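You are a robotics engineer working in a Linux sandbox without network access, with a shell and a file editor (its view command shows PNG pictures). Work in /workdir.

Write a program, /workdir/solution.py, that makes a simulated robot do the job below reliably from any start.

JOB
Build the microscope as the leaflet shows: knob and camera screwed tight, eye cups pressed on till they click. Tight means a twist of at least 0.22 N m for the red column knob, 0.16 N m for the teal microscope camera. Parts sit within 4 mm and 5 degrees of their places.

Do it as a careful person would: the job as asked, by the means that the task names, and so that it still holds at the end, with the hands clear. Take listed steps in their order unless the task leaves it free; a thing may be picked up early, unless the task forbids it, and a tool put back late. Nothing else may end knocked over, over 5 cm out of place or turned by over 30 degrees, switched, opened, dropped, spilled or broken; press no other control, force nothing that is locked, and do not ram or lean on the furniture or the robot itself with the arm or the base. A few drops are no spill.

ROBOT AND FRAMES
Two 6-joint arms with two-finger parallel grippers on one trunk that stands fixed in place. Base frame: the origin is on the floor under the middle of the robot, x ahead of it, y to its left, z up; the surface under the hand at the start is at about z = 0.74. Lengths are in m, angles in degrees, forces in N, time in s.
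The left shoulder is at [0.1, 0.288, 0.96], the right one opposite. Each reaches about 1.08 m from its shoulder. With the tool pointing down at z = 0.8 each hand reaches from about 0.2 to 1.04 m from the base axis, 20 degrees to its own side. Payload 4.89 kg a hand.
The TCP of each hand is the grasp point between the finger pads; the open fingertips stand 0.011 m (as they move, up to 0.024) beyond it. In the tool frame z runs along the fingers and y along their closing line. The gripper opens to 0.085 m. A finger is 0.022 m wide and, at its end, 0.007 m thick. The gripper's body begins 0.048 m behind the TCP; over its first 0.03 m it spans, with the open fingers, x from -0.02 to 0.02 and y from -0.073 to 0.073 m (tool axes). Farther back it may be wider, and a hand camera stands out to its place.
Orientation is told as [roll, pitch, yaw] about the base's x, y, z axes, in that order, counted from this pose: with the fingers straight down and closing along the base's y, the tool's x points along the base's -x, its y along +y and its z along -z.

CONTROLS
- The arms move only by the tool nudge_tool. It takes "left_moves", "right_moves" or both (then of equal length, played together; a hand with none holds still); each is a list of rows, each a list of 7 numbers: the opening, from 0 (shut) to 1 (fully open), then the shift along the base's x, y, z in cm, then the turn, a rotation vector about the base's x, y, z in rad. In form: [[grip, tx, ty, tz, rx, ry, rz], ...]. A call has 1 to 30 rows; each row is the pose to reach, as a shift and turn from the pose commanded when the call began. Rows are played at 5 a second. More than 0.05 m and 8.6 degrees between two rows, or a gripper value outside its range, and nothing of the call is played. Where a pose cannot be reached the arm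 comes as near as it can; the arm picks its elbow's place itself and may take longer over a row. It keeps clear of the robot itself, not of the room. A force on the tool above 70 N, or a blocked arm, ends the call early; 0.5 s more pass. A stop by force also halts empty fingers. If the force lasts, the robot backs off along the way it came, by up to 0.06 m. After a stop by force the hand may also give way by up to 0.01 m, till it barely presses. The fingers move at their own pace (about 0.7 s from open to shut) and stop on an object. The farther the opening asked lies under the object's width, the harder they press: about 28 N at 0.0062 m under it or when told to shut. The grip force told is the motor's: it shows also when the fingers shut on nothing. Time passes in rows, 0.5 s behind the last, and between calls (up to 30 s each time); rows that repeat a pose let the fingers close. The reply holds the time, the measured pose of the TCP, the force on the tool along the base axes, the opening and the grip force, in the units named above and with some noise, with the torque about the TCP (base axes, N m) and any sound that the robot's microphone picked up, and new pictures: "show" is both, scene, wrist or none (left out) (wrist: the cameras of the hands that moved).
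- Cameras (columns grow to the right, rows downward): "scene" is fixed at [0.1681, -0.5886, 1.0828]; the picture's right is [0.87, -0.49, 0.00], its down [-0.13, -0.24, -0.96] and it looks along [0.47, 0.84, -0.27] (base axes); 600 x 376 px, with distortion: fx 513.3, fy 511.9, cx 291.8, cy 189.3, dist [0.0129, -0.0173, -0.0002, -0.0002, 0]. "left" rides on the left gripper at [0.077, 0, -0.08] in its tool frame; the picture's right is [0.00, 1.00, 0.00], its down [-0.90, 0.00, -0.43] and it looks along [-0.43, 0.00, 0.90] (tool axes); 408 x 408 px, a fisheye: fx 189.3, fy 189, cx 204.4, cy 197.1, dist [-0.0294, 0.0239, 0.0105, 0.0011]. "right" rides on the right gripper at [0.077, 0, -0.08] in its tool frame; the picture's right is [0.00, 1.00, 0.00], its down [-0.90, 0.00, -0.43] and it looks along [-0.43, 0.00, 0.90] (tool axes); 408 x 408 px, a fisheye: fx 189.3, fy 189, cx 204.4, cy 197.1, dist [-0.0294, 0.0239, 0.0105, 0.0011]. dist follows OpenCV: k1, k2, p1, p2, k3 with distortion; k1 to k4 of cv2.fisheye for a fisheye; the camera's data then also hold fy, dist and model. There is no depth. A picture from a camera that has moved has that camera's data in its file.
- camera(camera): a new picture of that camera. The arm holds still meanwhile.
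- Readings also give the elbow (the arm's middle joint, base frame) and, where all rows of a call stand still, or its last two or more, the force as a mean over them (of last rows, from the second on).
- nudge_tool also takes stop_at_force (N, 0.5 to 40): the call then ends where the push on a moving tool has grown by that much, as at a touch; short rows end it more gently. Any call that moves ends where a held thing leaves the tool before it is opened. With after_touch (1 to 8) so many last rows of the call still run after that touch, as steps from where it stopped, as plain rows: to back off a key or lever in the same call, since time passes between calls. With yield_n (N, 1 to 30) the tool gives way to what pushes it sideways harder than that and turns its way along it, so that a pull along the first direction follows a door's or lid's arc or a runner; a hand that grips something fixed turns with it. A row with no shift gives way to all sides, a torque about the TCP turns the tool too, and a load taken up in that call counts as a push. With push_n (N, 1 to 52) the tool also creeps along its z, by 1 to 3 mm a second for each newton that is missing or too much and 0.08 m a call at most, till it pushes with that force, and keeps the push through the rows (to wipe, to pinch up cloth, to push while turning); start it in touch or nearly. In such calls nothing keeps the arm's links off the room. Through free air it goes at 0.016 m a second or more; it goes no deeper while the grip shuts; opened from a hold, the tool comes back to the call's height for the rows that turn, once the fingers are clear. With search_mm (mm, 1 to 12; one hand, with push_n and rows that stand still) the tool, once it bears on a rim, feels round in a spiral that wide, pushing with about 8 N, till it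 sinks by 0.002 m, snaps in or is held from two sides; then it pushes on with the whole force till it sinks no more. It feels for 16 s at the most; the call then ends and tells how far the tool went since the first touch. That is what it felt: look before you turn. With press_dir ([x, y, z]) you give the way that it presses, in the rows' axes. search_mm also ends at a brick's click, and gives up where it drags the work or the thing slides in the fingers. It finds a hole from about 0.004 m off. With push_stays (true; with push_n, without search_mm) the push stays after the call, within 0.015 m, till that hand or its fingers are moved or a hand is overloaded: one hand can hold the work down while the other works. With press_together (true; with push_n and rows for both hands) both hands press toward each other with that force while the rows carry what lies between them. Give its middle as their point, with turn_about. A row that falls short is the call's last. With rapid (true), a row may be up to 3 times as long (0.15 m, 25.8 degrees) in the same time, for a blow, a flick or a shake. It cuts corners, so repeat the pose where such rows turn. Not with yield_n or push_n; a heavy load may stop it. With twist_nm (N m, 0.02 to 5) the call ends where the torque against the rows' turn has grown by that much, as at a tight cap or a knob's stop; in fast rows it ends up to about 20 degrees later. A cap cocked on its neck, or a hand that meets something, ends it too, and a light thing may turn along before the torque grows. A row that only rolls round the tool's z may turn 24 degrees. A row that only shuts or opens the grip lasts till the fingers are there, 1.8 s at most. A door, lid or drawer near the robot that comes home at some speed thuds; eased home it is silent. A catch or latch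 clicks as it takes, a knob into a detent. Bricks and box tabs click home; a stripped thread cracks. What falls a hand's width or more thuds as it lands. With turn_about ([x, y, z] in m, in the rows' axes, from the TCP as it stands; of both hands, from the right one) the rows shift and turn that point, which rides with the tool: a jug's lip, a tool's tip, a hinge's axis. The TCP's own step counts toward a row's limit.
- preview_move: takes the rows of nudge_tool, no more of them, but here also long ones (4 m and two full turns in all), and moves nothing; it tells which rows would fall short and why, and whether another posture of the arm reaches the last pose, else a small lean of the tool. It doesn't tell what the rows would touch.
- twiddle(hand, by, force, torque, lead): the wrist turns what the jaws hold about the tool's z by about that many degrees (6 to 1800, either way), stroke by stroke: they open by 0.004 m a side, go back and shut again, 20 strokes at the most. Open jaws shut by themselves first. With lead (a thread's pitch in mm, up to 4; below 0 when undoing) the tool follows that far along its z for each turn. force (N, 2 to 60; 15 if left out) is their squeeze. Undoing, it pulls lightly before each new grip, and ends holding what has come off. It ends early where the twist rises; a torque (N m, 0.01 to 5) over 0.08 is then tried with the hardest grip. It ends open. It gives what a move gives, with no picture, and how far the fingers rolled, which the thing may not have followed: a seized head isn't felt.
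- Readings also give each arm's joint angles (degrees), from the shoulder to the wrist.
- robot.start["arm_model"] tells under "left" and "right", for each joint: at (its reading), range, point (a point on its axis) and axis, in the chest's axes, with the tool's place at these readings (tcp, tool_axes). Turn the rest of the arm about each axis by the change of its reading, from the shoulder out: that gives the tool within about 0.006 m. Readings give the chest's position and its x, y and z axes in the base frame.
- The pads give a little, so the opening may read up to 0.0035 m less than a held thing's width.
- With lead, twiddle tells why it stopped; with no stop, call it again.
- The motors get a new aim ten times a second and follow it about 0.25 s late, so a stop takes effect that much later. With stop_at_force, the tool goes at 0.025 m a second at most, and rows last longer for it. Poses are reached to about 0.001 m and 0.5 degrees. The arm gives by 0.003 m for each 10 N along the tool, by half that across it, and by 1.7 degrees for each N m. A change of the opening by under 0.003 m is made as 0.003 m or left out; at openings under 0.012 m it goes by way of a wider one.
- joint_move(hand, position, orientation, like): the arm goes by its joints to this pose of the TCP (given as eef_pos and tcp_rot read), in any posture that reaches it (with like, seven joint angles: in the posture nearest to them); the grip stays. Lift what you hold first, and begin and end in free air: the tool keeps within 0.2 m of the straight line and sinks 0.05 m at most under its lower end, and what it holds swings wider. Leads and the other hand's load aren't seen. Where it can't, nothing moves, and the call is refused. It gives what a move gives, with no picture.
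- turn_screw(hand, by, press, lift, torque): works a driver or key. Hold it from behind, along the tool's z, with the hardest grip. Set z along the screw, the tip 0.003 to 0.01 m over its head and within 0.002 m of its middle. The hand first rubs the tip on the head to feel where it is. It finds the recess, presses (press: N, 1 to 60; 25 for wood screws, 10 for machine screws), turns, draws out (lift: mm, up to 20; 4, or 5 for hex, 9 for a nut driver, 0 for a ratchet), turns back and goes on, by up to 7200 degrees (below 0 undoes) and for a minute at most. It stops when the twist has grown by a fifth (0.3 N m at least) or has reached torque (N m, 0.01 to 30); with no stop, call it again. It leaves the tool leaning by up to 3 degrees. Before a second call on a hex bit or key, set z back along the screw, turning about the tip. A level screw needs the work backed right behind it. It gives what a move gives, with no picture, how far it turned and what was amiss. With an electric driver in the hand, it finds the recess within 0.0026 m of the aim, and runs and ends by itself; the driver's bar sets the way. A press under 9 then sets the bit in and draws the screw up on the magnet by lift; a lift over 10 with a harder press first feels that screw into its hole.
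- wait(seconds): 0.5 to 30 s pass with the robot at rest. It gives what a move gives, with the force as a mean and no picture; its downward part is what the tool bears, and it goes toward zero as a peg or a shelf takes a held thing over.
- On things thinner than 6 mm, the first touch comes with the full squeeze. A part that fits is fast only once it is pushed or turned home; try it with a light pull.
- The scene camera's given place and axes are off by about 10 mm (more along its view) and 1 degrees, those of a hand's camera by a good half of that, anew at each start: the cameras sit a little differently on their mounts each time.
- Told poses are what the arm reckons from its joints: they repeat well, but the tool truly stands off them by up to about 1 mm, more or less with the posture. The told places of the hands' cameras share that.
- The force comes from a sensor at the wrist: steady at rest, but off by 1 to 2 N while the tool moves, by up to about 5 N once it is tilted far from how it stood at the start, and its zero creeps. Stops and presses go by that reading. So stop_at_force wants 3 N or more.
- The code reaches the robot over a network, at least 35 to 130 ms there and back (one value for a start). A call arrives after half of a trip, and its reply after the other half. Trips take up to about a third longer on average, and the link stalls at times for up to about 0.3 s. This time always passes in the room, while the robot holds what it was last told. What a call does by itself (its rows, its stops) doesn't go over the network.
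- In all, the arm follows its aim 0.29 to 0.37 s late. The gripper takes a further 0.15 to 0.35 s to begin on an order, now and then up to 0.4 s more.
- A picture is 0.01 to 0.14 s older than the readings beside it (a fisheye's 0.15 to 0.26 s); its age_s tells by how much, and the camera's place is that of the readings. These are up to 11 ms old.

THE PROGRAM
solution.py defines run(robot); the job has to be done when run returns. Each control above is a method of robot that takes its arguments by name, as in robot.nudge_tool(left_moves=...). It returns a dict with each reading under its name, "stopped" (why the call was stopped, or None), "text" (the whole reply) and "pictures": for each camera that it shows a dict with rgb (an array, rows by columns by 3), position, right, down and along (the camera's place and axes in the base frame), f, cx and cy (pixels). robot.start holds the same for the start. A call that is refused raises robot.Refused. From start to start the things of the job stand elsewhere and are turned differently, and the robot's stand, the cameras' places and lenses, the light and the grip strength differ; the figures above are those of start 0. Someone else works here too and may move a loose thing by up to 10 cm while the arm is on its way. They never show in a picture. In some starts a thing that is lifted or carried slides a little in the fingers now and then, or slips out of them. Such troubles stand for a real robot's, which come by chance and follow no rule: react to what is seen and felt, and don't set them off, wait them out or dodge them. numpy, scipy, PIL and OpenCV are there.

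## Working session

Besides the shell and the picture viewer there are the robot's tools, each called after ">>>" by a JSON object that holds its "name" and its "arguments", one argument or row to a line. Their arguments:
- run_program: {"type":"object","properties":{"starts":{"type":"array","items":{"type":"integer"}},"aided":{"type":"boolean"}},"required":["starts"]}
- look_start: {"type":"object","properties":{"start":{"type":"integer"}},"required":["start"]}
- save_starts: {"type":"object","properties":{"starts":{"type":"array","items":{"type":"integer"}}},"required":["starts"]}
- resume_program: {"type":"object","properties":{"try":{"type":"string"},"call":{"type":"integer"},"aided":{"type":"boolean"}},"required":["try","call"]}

Start 0 reads:
time: 0.0
left_eef_pos: [0.5554, 0.4291, 1.0565]
left_tcp_rot: [0.0, -0.1, 0.0]
left_ft_force: [0.0, 0.0, 0.0]
left_torque: [0.0, 0.0, 0.0]
left_gripper_width: 0.0851
left_grip_force: 0.1
left_joint angles: [-16.8, -0.8, 0.0, 103.5, 102.8, 90.0, -16.8]
left_elbow: [0.0569, 0.4119, 1.3852]
right_eef_pos: [0.5591, -0.0436, 1.0287]
right_tcp_rot: [0.0, 0.0, -0.1]
right_ft_force: [0.0, 0.0, 0.0]
right_torque: [0.0, 0.0, 0.0]
right_gripper_width: 0.0851
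right_grip_force: 0.1
right_joint angles: [24.7, 17.8, 0.0, 86.1, 103.9, 90.0, 24.8]
right_elbow: [0.1748, -0.3592, 1.3651]
chest position: [-0.0001, 0.0001, 0.9602]
chest axes: [[1.0, -0.0002, 0.0], [0.0002, 1.0, 0.0], [0.0, 0.0, 1.0]]
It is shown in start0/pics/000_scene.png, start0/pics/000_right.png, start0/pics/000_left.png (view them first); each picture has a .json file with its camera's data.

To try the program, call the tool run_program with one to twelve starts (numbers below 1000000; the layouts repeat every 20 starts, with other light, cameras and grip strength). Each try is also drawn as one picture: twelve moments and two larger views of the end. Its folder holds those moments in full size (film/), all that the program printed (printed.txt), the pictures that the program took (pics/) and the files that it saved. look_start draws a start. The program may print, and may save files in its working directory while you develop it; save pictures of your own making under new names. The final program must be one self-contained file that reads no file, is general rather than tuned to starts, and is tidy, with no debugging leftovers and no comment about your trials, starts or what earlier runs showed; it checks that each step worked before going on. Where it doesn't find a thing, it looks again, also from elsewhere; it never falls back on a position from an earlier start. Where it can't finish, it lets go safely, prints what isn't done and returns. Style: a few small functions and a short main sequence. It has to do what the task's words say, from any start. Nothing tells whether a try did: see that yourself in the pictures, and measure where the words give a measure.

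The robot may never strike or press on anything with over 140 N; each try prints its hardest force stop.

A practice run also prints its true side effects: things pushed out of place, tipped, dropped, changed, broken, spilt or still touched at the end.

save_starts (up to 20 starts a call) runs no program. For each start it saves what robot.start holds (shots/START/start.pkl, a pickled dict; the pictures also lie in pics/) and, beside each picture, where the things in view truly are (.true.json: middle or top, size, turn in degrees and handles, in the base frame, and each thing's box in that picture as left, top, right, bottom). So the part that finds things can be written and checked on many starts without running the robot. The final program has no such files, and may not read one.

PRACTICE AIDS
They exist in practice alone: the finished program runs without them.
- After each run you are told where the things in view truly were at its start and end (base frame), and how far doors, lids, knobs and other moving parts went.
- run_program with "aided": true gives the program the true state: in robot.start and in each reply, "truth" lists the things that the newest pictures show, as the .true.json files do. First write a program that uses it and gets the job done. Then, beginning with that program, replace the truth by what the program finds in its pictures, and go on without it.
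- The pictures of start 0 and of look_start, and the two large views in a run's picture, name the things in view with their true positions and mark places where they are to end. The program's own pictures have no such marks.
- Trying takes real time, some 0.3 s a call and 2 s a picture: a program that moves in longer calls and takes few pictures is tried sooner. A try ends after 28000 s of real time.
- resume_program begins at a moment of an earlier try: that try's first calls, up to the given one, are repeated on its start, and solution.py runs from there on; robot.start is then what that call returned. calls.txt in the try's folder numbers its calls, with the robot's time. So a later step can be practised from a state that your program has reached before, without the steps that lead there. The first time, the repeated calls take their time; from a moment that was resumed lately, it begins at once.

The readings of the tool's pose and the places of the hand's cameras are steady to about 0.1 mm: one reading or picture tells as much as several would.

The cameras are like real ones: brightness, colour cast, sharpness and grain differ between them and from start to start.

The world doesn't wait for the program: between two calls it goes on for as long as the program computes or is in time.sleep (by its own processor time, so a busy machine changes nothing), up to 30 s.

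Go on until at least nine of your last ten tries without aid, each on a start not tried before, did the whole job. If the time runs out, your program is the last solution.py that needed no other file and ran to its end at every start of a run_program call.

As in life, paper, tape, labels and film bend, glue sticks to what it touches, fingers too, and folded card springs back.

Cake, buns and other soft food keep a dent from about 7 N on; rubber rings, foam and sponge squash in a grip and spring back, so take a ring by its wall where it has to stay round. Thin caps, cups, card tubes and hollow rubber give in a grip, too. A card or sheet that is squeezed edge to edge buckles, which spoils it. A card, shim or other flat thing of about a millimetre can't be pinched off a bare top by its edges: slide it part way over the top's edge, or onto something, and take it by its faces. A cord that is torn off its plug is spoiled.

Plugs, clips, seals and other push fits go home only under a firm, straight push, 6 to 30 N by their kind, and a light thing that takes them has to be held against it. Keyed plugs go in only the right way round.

```bash
cd /workdir; ls -laR . | head -50; cat start0/pics/*.json; nproc; python3 -V
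```

```text
.:
total 16
drwxr-xr-x  4 agent agent 4096 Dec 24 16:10 .
drwxr-xr-x 22 root  root  4096 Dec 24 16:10 ..
drwxr-xr-x  2 agent agent 4096 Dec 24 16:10 pics
drwxr-xr-x  3 agent agent 4096 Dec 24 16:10 start0

./pics:
total 8
drwxr-xr-x 2 agent agent 4096 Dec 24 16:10 .
drwxr-xr-x 4 agent agent 4096 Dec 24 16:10 ..

./start0:
total 12
drwxr-xr-x 3 agent agent 4096 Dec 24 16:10 .
drwxr-xr-x 4 agent agent 4096 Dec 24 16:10 ..
drwxr-xr-x 2 agent agent 4096 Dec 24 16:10 pics

./start0/pics:
total 856
drwxr-xr-x 2 agent agent   4096 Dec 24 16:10 .
drwxr-xr-x 3 agent agent   4096 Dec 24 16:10 ..
-rw-r--r-- 1 agent agent    271 Jan  1  1970 000_left.json
-rw-r--r-- 1 agent agent 209465 Jan  1  1970 000_left.png
-rw-r--r-- 1 agent agent    272 Jan  1  1970 000_right.json
-rw-r--r-- 1 agent agent 272115 Jan  1  1970 000_right.png
-rw-r--r-- 1 agent agent    277 Jan  1  1970 000_scene.json
-rw-r--r-- 1 agent agent 368551 Jan  1  1970 000_scene.png
{"position": [0.4778, 0.4302, 1.1355], "right": [0.0008, 1.0, -0.0002], "down": [0.903, -0.0006, 0.4297], "along": [0.4297, -0.0005, -0.903], "f": 189.3, "cx": 204.4, "cy": 197.1, "fy": 189.0, "dist": [-0.0294, 0.0239, 0.0105, 0.0011], "model": "fisheye", "age_s": 0.217}{"position": [0.482, -0.044, 1.1084], "right": [0.0028, 1.0, -0.0007], "down": [0.9032, -0.0022, 0.4293], "along": [0.4293, -0.0019, -0.9032], "f": 189.3, "cx": 204.4, "cy": 197.1, "fy": 189.0, "dist": [-0.0294, 0.0239, 0.0105, 0.0011], "model": "fisheye", "age_s": 0.221}{"position": [0.1681, -0.5886, 1.0828], "right": [0.8703, -0.4925, 0.0], "down": [-0.1349, -0.2385, -0.9617], "along": [0.4737, 0.837, -0.274], "f": 513.3, "cx": 291.8, "cy": 189.3, "fy": 511.9, "dist": [0.0129, -0.0173, -0.0002, -0.0002, 0], "model": "radial", "age_s": 0.028}2
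Python 3.13.15
```

View /workdir/start0/pics/000_scene.png

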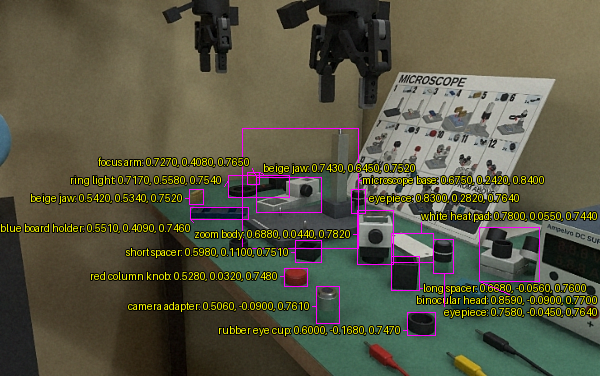

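View /workdir/start0/pics/000_right.png

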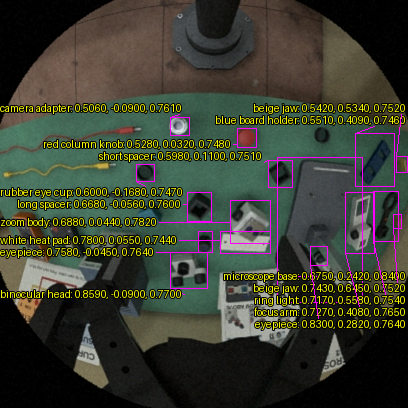

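View /workdir/start0/pics/000_left.png

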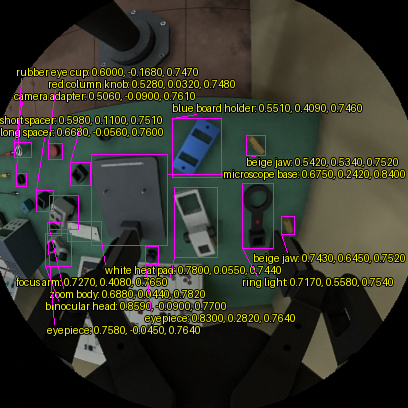

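>>> {"name": "save_starts", "arguments": {
  "starts": [0,1,2,3,4,5,6,7,8,9,10,11,12,13,14,15,16,17,18,19]
}}

```text
shots/0: start.pkl, pics/000_scene.true.json, pics/000_right.true.json, pics/000_left.true.json
shots/1: start.pkl, pics/000_scene.true.json, pics/000_right.true.json, pics/000_left.true.json
shots/2: start.pkl, pics/000_scene.true.json, pics/000_right.true.json, pics/000_left.true.json
shots/3: start.pkl, pics/000_scene.true.json, pics/000_right.true.json, pics/000_left.true.json
shots/4: start.pkl, pics/000_scene.true.json, pics/000_right.true.json, pics/000_left.true.json
shots/5: start.pkl, pics/000_scene.true.json, pics/000_right.true.json, pics/000_left.true.json
shots/6: start.pkl, pics/000_scene.true.json, pics/000_right.true.json, pics/000_left.true.json
shots/7: start.pkl, pics/000_scene.true.json, pics/000_right.true.json, pics/000_left.true.json
shots/8: start.pkl, pics/000_scene.true.json, pics/000_right.true.json, pics/000_left.true.json
shots/9: start.pkl, pics/000_scene.true.json, pics/000_right.true.json, pics/000_left.true.json
shots/10: start.pkl, pics/000_scene.true.json, pics/000_right.true.json, pics/000_left.true.json
shots/11: start.pkl, pics/000_scene.true.json, pics/000_right.true.json, pics/000_left.true.json
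shots/12: start.pkl, pics/000_scene.true.json, pics/000_right.true.json, pics/000_left.true.json
shots/13: start.pkl, pics/000_scene.true.json, pics/000_right.true.json, pics/000_left.true.json
shots/14: start.pkl, pics/000_scene.true.json, pics/000_right.true.json, pics/000_left.true.json
shots/15: start.pkl, pics/000_scene.true.json, pics/000_right.true.json, pics/000_left.true.json
shots/16: start.pkl, pics/000_scene.true.json, pics/000_right.true.json, pics/000_left.true.json
shots/17: start.pkl, pics/000_scene.true.json, pics/000_right.true.json, pics/000_left.true.json
shots/18: start.pkl, pics/000_scene.true.json, pics/000_right.true.json, pics/000_left.true.json
shots/19: start.pkl, pics/000_scene.true.json, pics/000_right.true.json, pics/000_left.true.json
```

```bash
cd /workdir; ls -R shots/0; cat shots/0/pics/000_scene.true.json; echo; cat shots/0/pics/000_right.true.json; echo; cat shots/0/pics/000_left.true.json; python3 -c "
import pickle
d=pickle.load(open('shots/0/start.pkl','rb'))
for k,v in d.items():
    if k!='pictures': print(k,':',v)
for k,v in d['pictures'].items(): print(k,{a:(b if a!='rgb' else b.shape) for a,b in v.items()})
"; pip list 2>/dev/null; free -g
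```

```text
shots/0:
pics
start.pkl

shots/0/pics:
000_left.json
000_left.png
000_left.true.json
000_right.json
000_right.png
000_right.true.json
000_scene.json
000_scene.png
000_scene.true.json
{"time_s": 0.0, "things": [{"name": "microscope base", "centre": [0.675, 0.242, 0.84], "size": [0.17, 0.22, 0.2], "yaw": -90.0, "tilt": 0, "foot_top_z": [0.74, 0.94], "box": [242, 128, 358, 248]}, {"name": "white heat pad", "centre": [0.78, 0.055, 0.744], "size": [0.12, 0.05, 0.008], "yaw": -96.0, "tilt": 0, "foot_top_z": [0.74, 0.748], "box": [391, 233, 433, 262]}, {"name": "blue board holder", "centre": [0.551, 0.409, 0.746], "size": [0.12, 0.05, 0.012], "yaw": -31.0, "tilt": 0, "foot_top_z": [0.74, 0.752], "box": [190, 207, 248, 219]}, {"name": "beige jaw", "centre": [0.743, 0.645, 0.752], "size": [0.016, 0.04, 0.025], "yaw": 121.0, "tilt": 0, "foot_top_z": [0.74, 0.765], "box": [247, 172, 259, 184]}, {"name": "beige jaw", "centre": [0.542, 0.534, 0.752], "size": [0.016, 0.04, 0.025], "yaw": -46.0, "tilt": 0, "foot_top_z": [0.74, 0.765], "box": [189, 189, 203, 204]}, {"name": "long spacer", "centre": [0.668, -0.056, 0.76], "size": [0.036, 0.036, 0.04], "yaw": -36.0, "tilt": 0, "foot_top_z": [0.74, 0.78], "box": [391, 256, 419, 290]}, {"name": "ring light", "centre": [0.717, 0.558, 0.754], "size": [0.072, 0.166, 0.028], "yaw": -84.0, "tilt": 0, "foot_top_z": [0.74, 0.768], "box": [228, 175, 289, 197]}, {"name": "focus arm", "centre": [0.727, 0.408, 0.765], "size": [0.076, 0.164, 0.05], "yaw": -73.0, "tilt": 0, "foot_top_z": [0.74, 0.79], "box": [256, 177, 321, 212]}, {"name": "short spacer", "centre": [0.598, 0.11, 0.751], "size": [0.036, 0.036, 0.022], "yaw": 127.0, "tilt": 0, "foot_top_z": [0.74, 0.762], "box": [295, 240, 321, 262]}, {"name": "zoom body", "centre": [0.688, 0.044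, 0.782], "size": [0.072, 0.056, 0.084], "yaw": -125.0, "tilt": 0, "foot_top_z": [0.74, 0.824], "box": [357, 210, 393, 264]}, {"name": "binocular head", "centre": [0.859, -0.09, 0.77], "size": [0.096, 0.081, 0.06], "yaw": 105.0, "tilt": 0, "foot_top_z": [0.74, 0.8], "box": [479, 227, 539, 281]}, {"name": "eyepiece", "centre": [0.83, 0.282, 0.764], "size": [0.03, 0.03, 0.049], "yaw": 171.0, "tilt": 0, "foot_top_z": [0.74, 0.789], "box": [351, 189, 365, 213]}, {"name": "eyepiece", "centre": [0.758, -0.045, 0.764], "size": [0.03, 0.03, 0.049], "yaw": 26.0, "tilt": 0, "foot_top_z": [0.74, 0.789], "box": [433, 239, 453, 273]}, {"name": "camera adapter", "centre": [0.506, -0.09, 0.761], "size": [0.03, 0.03, 0.043], "yaw": 7.0, "tilt": 0, "foot_top_z": [0.74, 0.783], "box": [316, 286, 339, 323]}, {"name": "red column knob", "centre": [0.528, 0.032, 0.748], "size": [0.034, 0.034, 0.017], "yaw": -89.0, "tilt": 0, "foot_top_z": [0.74, 0.757], "box": [284, 268, 307, 286]}, {"name": "rubber eye cup", "centre": [0.6, -0.168, 0.747], "size": [0.034, 0.034, 0.015], "yaw": 172.0, "tilt": 0, "foot_top_z": [0.74, 0.755], "box": [407, 312, 435, 335]}]}
{"time_s": 0.0, "things": [{"name": "microscope base", "centre": [0.675, 0.242, 0.84], "size": [0.17, 0.22, 0.2], "yaw": -90.0, "tilt": 0, "foot_top_z": [0.74, 0.94], "box": [277, 157, 362, 302]}, {"name": "white heat pad", "centre": [0.78, 0.055, 0.744], "size": [0.12, 0.05, 0.008], "yaw": -96.0, "tilt": 0, "foot_top_z": [0.74, 0.748], "box": [220, 231, 270, 253]}, {"name": "blue board holder", "centre": [0.551, 0.409, 0.746], "size": [0.12, 0.05, 0.012], "yaw": -31.0, "tilt": 0, "foot_top_z": [0.74, 0.752], "box": [355, 133, 394, 186]}, {"name": "beige jaw", "centre": [0.743, 0.645, 0.752], "size": [0.016, 0.04, 0.025], "yaw": 121.0, "tilt":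 0, "foot_top_z": [0.74, 0.765], "box": [393, 214, 401, 228]}, {"name": "beige jaw", "centre": [0.542, 0.534, 0.752], "size": [0.016, 0.04, 0.025], "yaw": -46.0, "tilt": 0, "foot_top_z": [0.74, 0.765], "box": [396, 156, 407, 172]}, {"name": "long spacer", "centre": [0.668, -0.056, 0.76], "size": [0.036, 0.036, 0.04], "yaw": -36.0, "tilt": 0, "foot_top_z": [0.74, 0.78], "box": [187, 192, 211, 221]}, {"name": "ring light", "centre": [0.717, 0.558, 0.754], "size": [0.072, 0.166, 0.028], "yaw": -84.0, "tilt": 0, "foot_top_z": [0.74, 0.768], "box": [373, 191, 398, 241]}, {"name": "focus arm", "centre": [0.727, 0.408, 0.765], "size": [0.076, 0.164, 0.05], "yaw": -73.0, "tilt": 0, "foot_top_z": [0.74, 0.79], "box": [345, 192, 374, 253]}, {"name": "short spacer", "centre": [0.598, 0.11, 0.751], "size": [0.036, 0.036, 0.022], "yaw": 127.0, "tilt": 0, "foot_top_z": [0.74, 0.762], "box": [268, 160, 292, 187]}, {"name": "zoom body", "centre": [0.688, 0.044, 0.782], "size": [0.072, 0.056, 0.084], "yaw": -125.0, "tilt": 0, "foot_top_z": [0.74, 0.824], "box": [230, 200, 270, 243]}, {"name": "binocular head", "centre": [0.859, -0.09, 0.77], "size": [0.096, 0.081, 0.06], "yaw": 105.0, "tilt": 0, "foot_top_z": [0.74, 0.8], "box": [170, 252, 207, 288]}, {"name": "eyepiece", "centre": [0.83, 0.282, 0.764], "size": [0.03, 0.03, 0.049], "yaw": 171.0, "tilt": 0, "foot_top_z": [0.74, 0.789], "box": [310, 246, 327, 265]}, {"name": "eyepiece", "centre": [0.758, -0.045, 0.764], "size": [0.03, 0.03, 0.049], "yaw": 26.0, "tilt": 0, "foot_top_z": [0.74, 0.789], "box": [198, 231, 212, 252]}, {"name": "camera adapter", "centre": [0.506, -0.09, 0.761], "size": [0.03, 0.03, 0.043], "yaw": 7.0, "tilt": 0, "foot_top_z": [0.74, 0.783], "box": [170, 117, 189, 135]}, {"name": "red column knob", "centre": [0.528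, 0.032, 0.748], "size": [0.034, 0.034, 0.017], "yaw": -89.0, "tilt": 0, "foot_top_z": [0.74, 0.757], "box": [237, 128, 256, 147]}, {"name": "rubber eye cup", "centre": [0.6, -0.168, 0.747], "size": [0.034, 0.034, 0.015], "yaw": 172.0, "tilt": 0, "foot_top_z": [0.74, 0.755], "box": [136, 164, 154, 181]}]}
{"time_s": 0.0, "things": [{"name": "microscope base", "centre": [0.675, 0.242, 0.84], "size": [0.17, 0.22, 0.2], "yaw": -90.0, "tilt": 0, "foot_top_z": [0.74, 0.94], "box": [91, 154, 167, 245]}, {"name": "white heat pad", "centre": [0.78, 0.055, 0.744], "size": [0.12, 0.05, 0.008], "yaw": -96.0, "tilt": 0, "foot_top_z": [0.74, 0.748], "box": [67, 221, 101, 241]}, {"name": "blue board holder", "centre": [0.551, 0.409, 0.746], "size": [0.12, 0.05, 0.012], "yaw": -31.0, "tilt": 0, "foot_top_z": [0.74, 0.752], "box": [172, 118, 221, 177]}, {"name": "beige jaw", "centre": [0.743, 0.645, 0.752], "size": [0.016, 0.04, 0.025], "yaw": 121.0, "tilt": 0, "foot_top_z": [0.74, 0.765], "box": [281, 216, 294, 234]}, {"name": "beige jaw", "centre": [0.542, 0.534, 0.752], "size": [0.016, 0.04, 0.025], "yaw": -46.0, "tilt": 0, "foot_top_z": [0.74, 0.765], "box": [246, 135, 265, 155]}, {"name": "long spacer", "centre": [0.668, -0.056, 0.76], "size": [0.036, 0.036, 0.04], "yaw": -36.0, "tilt": 0, "foot_top_z": [0.74, 0.78], "box": [36, 190, 53, 211]}, {"name": "ring light", "centre": [0.717, 0.558, 0.754], "size": [0.072, 0.166, 0.028], "yaw": -84.0, "tilt": 0, "foot_top_z": [0.74, 0.768], "box": [242, 183, 273, 248]}, {"name": "focus arm", "centre": [0.727, 0.408, 0.765], "size": [0.076, 0.164, 0.05], "yaw": -73.0, "tilt": 0, "foot_top_z": [0.74, 0.79], "box": [174, 187, 217, 257]}, {"name": "short spacer", "centre": [0.598, 0.11, 0.751], "size": [0.036, 0.036, 0.022], "yaw": 127.0, "tilt":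 0, "foot_top_z": [0.74, 0.762], "box": [70, 162, 90, 185]}, {"name": "zoom body", "centre": [0.688, 0.044, 0.782], "size": [0.072, 0.056, 0.084], "yaw": -125.0, "tilt": 0, "foot_top_z": [0.74, 0.824], "box": [49, 195, 78, 229]}, {"name": "binocular head", "centre": [0.859, -0.09, 0.77], "size": [0.096, 0.081, 0.06], "yaw": 105.0, "tilt": 0, "foot_top_z": [0.74, 0.8], "box": [45, 233, 71, 266]}, {"name": "eyepiece", "centre": [0.83, 0.282, 0.764], "size": [0.03, 0.03, 0.049], "yaw": 171.0, "tilt": 0, "foot_top_z": [0.74, 0.789], "box": [145, 246, 158, 264]}, {"name": "eyepiece", "centre": [0.758, -0.045, 0.764], "size": [0.03, 0.03, 0.049], "yaw": 26.0, "tilt": 0, "foot_top_z": [0.74, 0.789], "box": [47, 222, 61, 235]}, {"name": "camera adapter", "centre": [0.506, -0.09, 0.761], "size": [0.03, 0.03, 0.043], "yaw": 7.0, "tilt": 0, "foot_top_z": [0.74, 0.783], "box": [14, 142, 31, 157]}, {"name": "red column knob", "centre": [0.528, 0.032, 0.748], "size": [0.034, 0.034, 0.017], "yaw": -89.0, "tilt": 0, "foot_top_z": [0.74, 0.757], "box": [48, 143, 62, 159]}, {"name": "rubber eye cup", "centre": [0.6, -0.168, 0.747], "size": [0.034, 0.034, 0.015], "yaw": 172.0, "tilt": 0, "foot_top_z": [0.74, 0.755], "box": [16, 173, 26, 186]}]}stopped : None
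text : time: 0.0
left_eef_pos: [0.5554, 0.4291, 1.0565]
left_tcp_rot: [0.0, -0.1, 0.0]
left_ft_force: [0.0, 0.0, 0.0]
left_torque: [0.0, 0.0, 0.0]
left_gripper_width: 0.0851
left_grip_force: 0.1
left_joint angles: [-16.8, -0.8, 0.0, 103.5, 102.8, 90.0, -16.8]
left_elbow: [0.0569, 0.4119, 1.3852]
right_eef_pos: [0.5591, -0.0436, 1.0287]
right_tcp_rot: [0.0, 0.0, -0.1]
right_ft_force: [0.0, 0.0, 0.0]
right_torque: [0.0, 0.0, 0.0]
right_gripper_width: 0.0851
right_grip_force: 0.1
right_joint angles: [24.7, 17.8, 0.0, 86.1, 103.9, 90.0, 24.8]
right_elbow: [0.1748, -0.3592, 1.3651]
chest position: [-0.0001, 0.0001, 0.9602]
chest axes: [[1.0, -0.0002, 0.0], [0.0002, 1.0, 0.0], [0.0, 0.0, 1.0]]
time : 0.0
left_eef_pos : [0.5554, 0.4291, 1.0565]
left_tcp_rot : [0.0, -0.1, 0.0]
left_ft_force : [0.0, 0.0, 0.0]
left_torque : [0.0, 0.0, 0.0]
left_gripper_width : 0.0851
left_grip_force : 0.1
left_joint angles : [-16.8, -0.8, 0.0, 103.5, 102.8, 90.0, -16.8]
left_elbow : [0.0569, 0.4119, 1.3852]
right_eef_pos : [0.5591, -0.0436, 1.0287]
right_tcp_rot : [0.0, 0.0, -0.1]
right_ft_force : [0.0, 0.0, 0.0]
right_torque : [0.0, 0.0, 0.0]
right_gripper_width : 0.0851
right_grip_force : 0.1
right_joint angles : [24.7, 17.8, 0.0, 86.1, 103.9, 90.0, 24.8]
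right_elbow : [0.1748, -0.3592, 1.3651]
chest position : [-0.0001, 0.0001, 0.9602]
chest axes : [[1.0, -0.0002, 0.0], [0.0002, 1.0, 0.0], [0.0, 0.0, 1.0]]
arm_model : {'left': {'at': [-16.78, -0.76, 0.0, 103.51, 102.8, 89.99, -16.78], 'range': [[-170.0, 170.0], [-95.0, 112.0], [0.0, 0.0], [2.0, 164.0], [-66.0, 273.0], [-170.0, 170.0], [-175.0, 175.0]], 'point': [[0.06, 0.42, 0.0], [0.0998, 0.2879, 0.0], [0.0998, 0.2879, 0.0], [0.0566, 0.4117, 0.425], [0.4227, 0.522, 0.3385], [0.4593, 0.4004, 0.3385], [0.5552, 0.4293, 0.2386]], 'axis': [[0.0, 0.0, -1.0], [-0.2886, 0.9574, 0.0], [0.0, 0.0, 0.0], [-0.2886, 0.9574, 0.0], [0.2886, -0.9574, 0.0], [0.9574, 0.2886, 0.001], [-0.001, -0.0002, 1.0]], 'slides': [False, False, False, False, False, False, False], 'tcp': [0.5553, 0.4293, 0.0965], 'tool_axes': [[-1.0, 0.0, -0.001], [0.0, 1.0, 0.0002], [0.001, 0.0002, -1.0]]}, 'right': {'at': [24.66, 17.8, 0.0, 86.06, 103.89, 90.03, 24.77], 'range': [[-170.0, 170.0], [-95.0, 112.0], [0.0, 0.0], [2.0, 164.0], [-66.0, 273.0], [-170.0, 170.0], [-175.0, 175.0]], 'point': [[0.06, -0.42, 0.0], [0.0024, -0.2946, 0.0], [0.0024, -0.2946, 0.0], [0.1752, -0.3594, 0.4046], [0.5211, -0.2007, 0.3107], [0.4681, -0.0853, 0.3107], [0.559, -0.0436, 0.2107]], 'axis': [[0.0, 0.0, 1.0], [-0.4172, 0.9088, 0.0], [0.0, 0.0, 0.0], [-0.4172, 0.9088, 0.0], [0.4172, -0.9088, 0.0], [-0.9088, -0.4172, -0.0005], [0.0006, -0.0002, -1.0]], 'slides': [False, False, False, False, False, False, False], 'tcp': [0.5591, -0.0436, 0.0687], 'tool_axes': [[-1.0, 0.002, -0.0006], [0.002, 1.0, -0.0002], [0.0006, -0.0002, -1.0]]}}
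scene {'position': array([ 0.1681, -0.5886,  1.0828]), 'right': array([ 0.8703, -0.4925,  0.    ]), 'down': array([-0.1349, -0.2385, -0.9617]), 'along': array([ 0.4737,  0.837 , -0.274 ]), 'f': 513.3, 'cx': 291.8, 'cy': 189.3, 'fy': 511.9, 'dist': array([ 0.0129, -0.0173, -0.0002, -0.0002,  0.    ]), 'model': 'radial', 'age_s': 0.028, 'rgb': (376, 600, 3)}
right {'position': array([ 0.482 , -0.044 ,  1.1084]), 'right': array([ 2.8e-03,  1.0e+00, -7.0e-04]), 'down': array([ 0.9032, -0.0022,  0.4293]), 'along': array([ 0.4293, -0.0019, -0.9032]), 'f': 189.3, 'cx': 204.4, 'cy': 197.1, 'fy': 189.0, 'dist': array([-0.0294,  0.0239,  0.0105,  0.0011]), 'model': 'fisheye', 'age_s': 0.221, 'rgb': (408, 408, 3)}
left {'position': array([0.4778, 0.4302, 1.1355]), 'right': array([ 8.e-04,  1.e+00, -2.e-04]), 'down': array([ 9.030e-01, -6.000e-04,  4.297e-01]), 'along': array([ 4.297e-01, -5.000e-04, -9.030e-01]), 'f': 189.3, 'cx': 204.4, 'cy': 197.1, 'fy': 189.0, 'dist': array([-0.0294,  0.0239,  0.0105,  0.0011]), 'model': 'fisheye', 'age_s': 0.217, 'rgb': (408, 408, 3)}
               total        used        free      shared  buff/cache   available
Mem:               3           0           3           0           0           3
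Swap:              0           0           0
```

```bash
cd /workdir; mkdir -p v; python3 -c "
import pickle,cv2,numpy as np
for s in range(20):
    d=pickle.load(open(f'shots/{s}/start.pkl','rb'))
    for k,v in d['pictures'].items():
        cv2.imwrite(f'v/s{s}_{k}.png',cv2.resize(v['rgb'][:,:,::-1],None,fx=2.5,fy=2.5,interpolation=cv2.INTER_CUBIC))
"; python3 -c "import numpy,scipy,cv2,PIL;print(numpy.__version__,scipy.__version__,cv2.__version__,PIL.__version__)"; python3 -c "import torch" ; python3 -c "import sklearn"; python3 -c "import matplotlib"; python3 -c "import numba"; which gcc g++ cc
```

```text
2.3.5 1.16.1 4.12.0 12.3.0Traceback (most recent call last):
  File "<string>", line 1, in <module>
    import torch
ModuleNotFoundError: No module named 'torch'
Traceback (most recent call last):
  File "<string>", line 1, in <module>
    import sklearn
ModuleNotFoundError: No module named 'sklearn'
Traceback (most recent call last):
  File "<string>", line 1, in <module>
    import matplotlib
ModuleNotFoundError: No module named 'matplotlib'
Traceback (most recent call last):
  File "<string>", line 1, in <module>
    import numba
ModuleNotFoundError: No module named 'numba'
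which: no gcc in (/usr/local/sbin:/usr/local/bin:/usr/sbin:/usr/bin:/sbin:/bin)
which: no g++ in (/usr/local/sbin:/usr/local/bin:/usr/sbin:/usr/bin:/sbin:/bin)
which: no cc in (/usr/local/sbin:/usr/local/bin:/usr/sbin:/usr/bin:/sbin:/bin)
```

View /workdir/v/s0_scene.png

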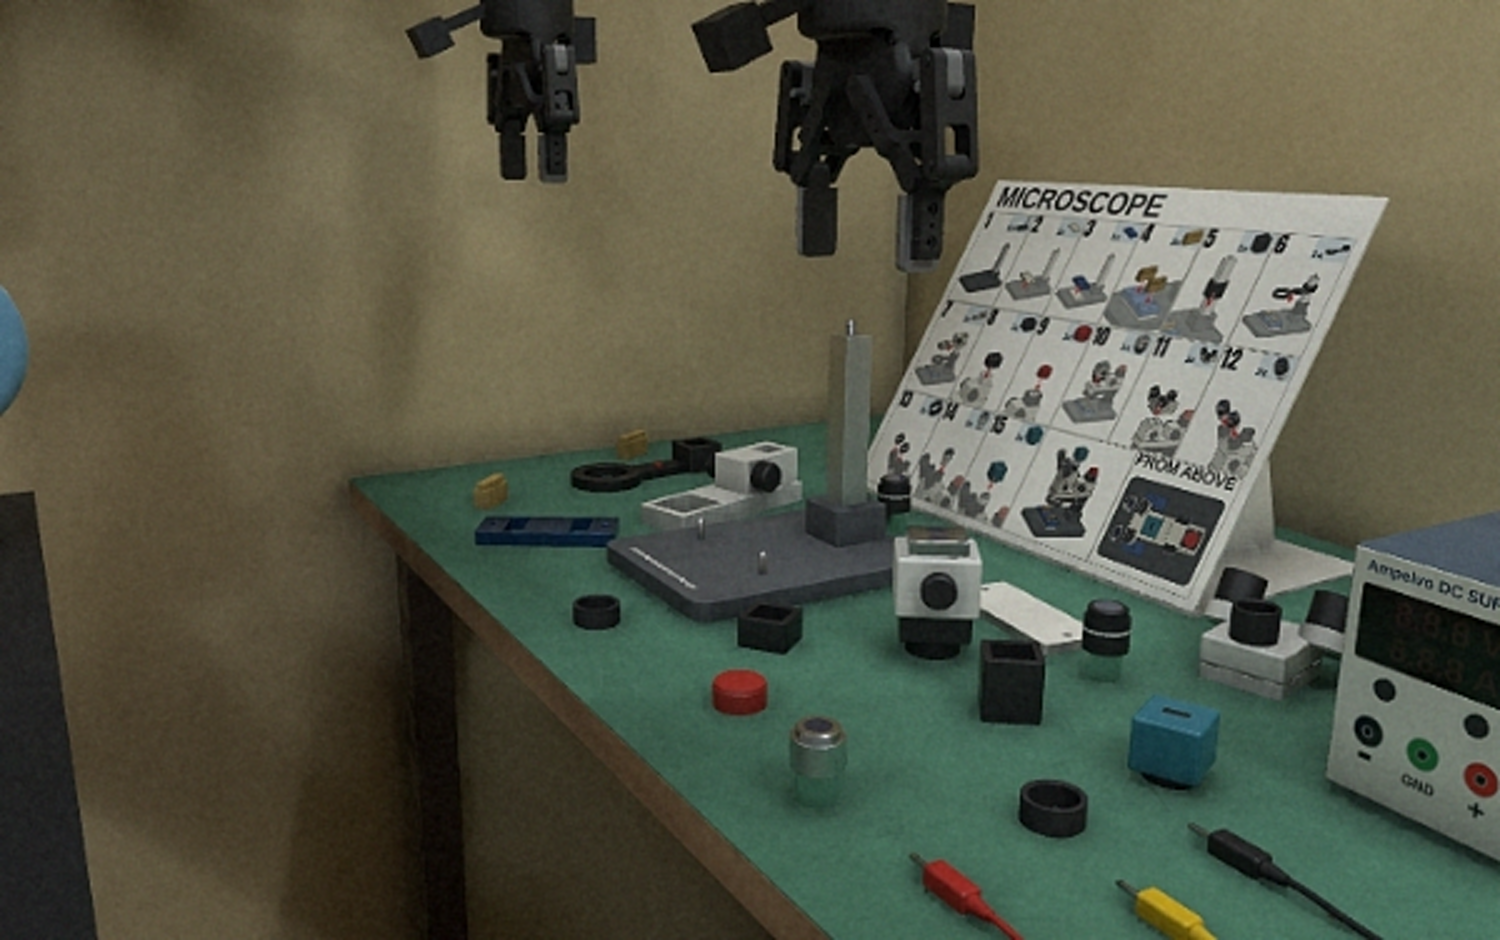

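```bash
cd /workdir; python3 -c "
import pickle,cv2,numpy as np
for g in range(3):
    ims=[]
    for s in range(g*9,g*9+9):
        if s<20:
            d=pickle.load(open(f'shots/{s}/start.pkl','rb'))
            im=d['pictures']['scene']['rgb'][:,:,::-1].copy()
            im=cv2.resize(im,(600,376))
            cv2.putText(im,str(s),(5,25),0,0.9,(0,255,255),2)
        else: im=np.zeros((376,600,3),np.uint8)
        ims.append(im)
    cv2.imwrite(f'v/all{g}.png',np.vstack([np.hstack(ims[i*3:i*3+3]) for i in range(3)]))
import json
for s in range(20):
    d=pickle.load(open(f'shots/{s}/start.pkl','rb'))
    T={}
    for c in ['scene','left','right']:
        for t in json.load(open(f'shots/{s}/pics/000_{c}.true.json'))['things']:
            T[(t['name'],tuple(t['centre']))]=t
    print(s,len(T),d['left_eef_pos'],d['right_eef_pos'],d['chest position'],d['pictures']['scene']['position'],d['pictures']['scene']['rgb'].shape,d['pictures']['left']['rgb'].shape,d['pictures']['left']['f'])
    for k in sorted(T):
        if k[0]=='microscope base': print('   ',k,T[k]['yaw'],T[k]['size'])
"
```

```text
0 16 [0.5554, 0.4291, 1.0565] [0.5591, -0.0436, 1.0287] [-0.0001, 0.0001, 0.9602] [ 0.1681 -0.5886  1.0828] (376, 600, 3) (408, 408, 3) 189.3
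    ('microscope base', (0.675, 0.242, 0.84)) -90.0 [0.17, 0.22, 0.2]
1 16 [0.6635, 0.4557, 1.0173] [0.5587, -0.0462, 1.071] [0.0001, -0.0001, 0.96] [0.39   0.2165 1.8571] (376, 600, 3) (408, 408, 3) 189.3
    ('microscope base', (0.653, 0.303, 0.84)) -85.0 [0.17, 0.22, 0.2]
2 16 [0.4871, 0.5252, 1.0342] [0.5594, -0.0373, 1.0023] [-0.0, -0.0001, 0.9598] [0.4527 0.5575 1.8527] (376, 600, 3) (408, 408, 3) 189.3
    ('microscope base', (0.719, 0.249, 0.84)) -95.0 [0.17, 0.22, 0.2]
3 16 [0.6701, 0.4376, 1.02] [0.5571, -0.0591, 1.036] [0.0, -0.0, 0.96] [ 0.1445 -0.2442  1.5903] (376, 600, 3) (408, 408, 3) 189.3
    ('microscope base', (0.647, 0.293, 0.84)) -85.0 [0.17, 0.22, 0.2]
4 16 [0.3854, 0.4792, 1.0443] [0.5594, 0.0171, 1.0839] [-0.0002, 0.0002, 0.9599] [ 0.0538 -0.1786  1.6384] (376, 600, 3) (408, 408, 3) 189.3
    ('microscope base', (0.591, 0.344, 0.84)) -94.0 [0.17, 0.22, 0.2]
5 16 [0.4265, 0.4858, 1.0787] [0.5544, -0.0817, 1.0942] [-0.0, 0.0001, 0.96] [0.3547 0.1316 1.83  ] (376, 600, 3) (408, 408, 3) 189.3
    ('microscope base', (0.563, 0.285, 0.84)) -93.0 [0.17, 0.22, 0.2]
6 16 [0.4891, 0.5594, 1.103] [0.5603, -0.0159, 1.0117] [-0.0, -0.0001, 0.9599] [ 0.2325 -0.1146  1.7163] (376, 600, 3) (408, 408, 3) 189.3
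    ('microscope base', (0.708, 0.337, 0.84)) -92.0 [0.17, 0.22, 0.2]
7 16 [0.4555, 0.4436, 1.0941] [0.5602, -0.0093, 1.0959] [0.0, 0.0, 0.96] [ 0.3623 -0.4207  1.4122] (376, 600, 3) (408, 408, 3) 189.3
    ('microscope base', (0.806, 0.38, 0.84)) -88.0 [0.17, 0.22, 0.2]
8 16 [0.4904, 0.2717, 1.066] [0.5448, -0.1314, 1.0628] [0.0001, 0.0002, 0.96] [-0.0457 -0.3991  1.8039] (376, 600, 3) (408, 408, 3) 189.3
    ('microscope base', (0.724, 0.234, 0.84)) -87.0 [0.17, 0.22, 0.2]
9 16 [0.6121, 0.4688, 1.0055] [0.557, -0.0622, 1.0966] [0.0001, 0.0001, 0.96] [0.2212 0.0218 1.7766] (376, 600, 3) (408, 408, 3) 189.3
    ('microscope base', (0.575, 0.242, 0.84)) -90.0 [0.17, 0.22, 0.2]
10 16 [0.5251, 0.5055, 1.0212] [0.5596, -0.0301, 1.0384] [-0.0, -0.0002, 0.9601] [ 0.1558 -0.4874  1.1295] (376, 600, 3) (408, 408, 3) 189.3
    ('microscope base', (0.666, 0.335, 0.84)) -94.0 [0.17, 0.22, 0.2]
11 16 [0.4892, 0.6097, 1.0207] [0.5589, 0.0374, 1.0381] [-0.0, -0.0, 0.9603] [0.2941 0.162  1.8625] (376, 600, 3) (408, 408, 3) 189.3
    ('microscope base', (0.557, 0.348, 0.84)) -92.0 [0.17, 0.22, 0.2]
12 16 [0.4694, -0.0682, 1.066] [0.4231, -0.605, 1.0272] [-0.0, 0.0, 0.9601] [ 0.3678 -0.2855  1.8435] (376, 600, 3) (408, 408, 3) 189.3
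    ('microscope base', (0.794, -0.388, 0.84)) 45.0 [0.17, 0.22, 0.2]
13 16 [0.4336, 0.4798, 1.0416] [0.4722, 0.0432, 1.1045] [0.0002, -0.0, 0.96] [-0.0612 -0.8064  1.6016] (376, 600, 3) (408, 408, 3) 189.3
    ('microscope base', (0.449, 0.257, 0.84)) 93.0 [0.17, 0.22, 0.2]
14 16 [0.539, 0.4741, 1.0723] [0.5572, -0.0609, 1.1003] [-0.0, 0.0002, 0.9599] [ 0.0208 -0.3276  1.9914] (376, 600, 3) (408, 408, 3) 189.3
    ('microscope base', (0.575, 0.292, 0.84)) -90.0 [0.17, 0.22, 0.2]
15 16 [0.6126, 0.48, 1.0867] [0.5576, -0.0546, 1.039] [-0.0001, -0.0002, 0.9602] [ 0.4294 -0.5024  1.3579] (376, 600, 3) (408, 408, 3) 189.3
    ('microscope base', (0.727, 0.281, 0.84)) -93.0 [0.17, 0.22, 0.2]
16 16 [0.469, 0.3939, 1.0862] [0.5574, -0.0585, 1.0826] [0.0003, -0.0, 0.96] [0.4196 0.4818 1.8203] (376, 600, 3) (408, 408, 3) 189.3
    ('microscope base', (0.757, 0.297, 0.84)) -95.0 [0.17, 0.22, 0.2]
17 16 [0.6434, 0.3994, 1.0705] [0.5483, -0.1194, 1.0621] [0.0001, 0.0001, 0.9599] [ 0.4985 -0.5462  1.4844] (376, 600, 3) (408, 408, 3) 189.3
    ('microscope base', (0.729, 0.251, 0.84)) -93.0 [0.17, 0.22, 0.2]
18 16 [0.4758, 0.5619, 1.0342] [0.474, 0.023, 1.1054] [-0.0003, 0.0, 0.96] [-0.0633 -0.2101  1.9242] (376, 600, 3) (408, 408, 3) 189.3
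    ('microscope base', (0.484, 0.399, 0.84)) -92.0 [0.17, 0.22, 0.2]
19 16 [0.5543, 0.3709, 1.0893] [0.5735, -0.2024, 1.0472] [0.0001, 0.0, 0.96] [ 0.3804 -1.1576  1.8255] (376, 600, 3) (408, 408, 3) 189.3
    ('microscope base', (0.766, 0.245, 0.84)) -94.0 [0.17, 0.22, 0.2]
```

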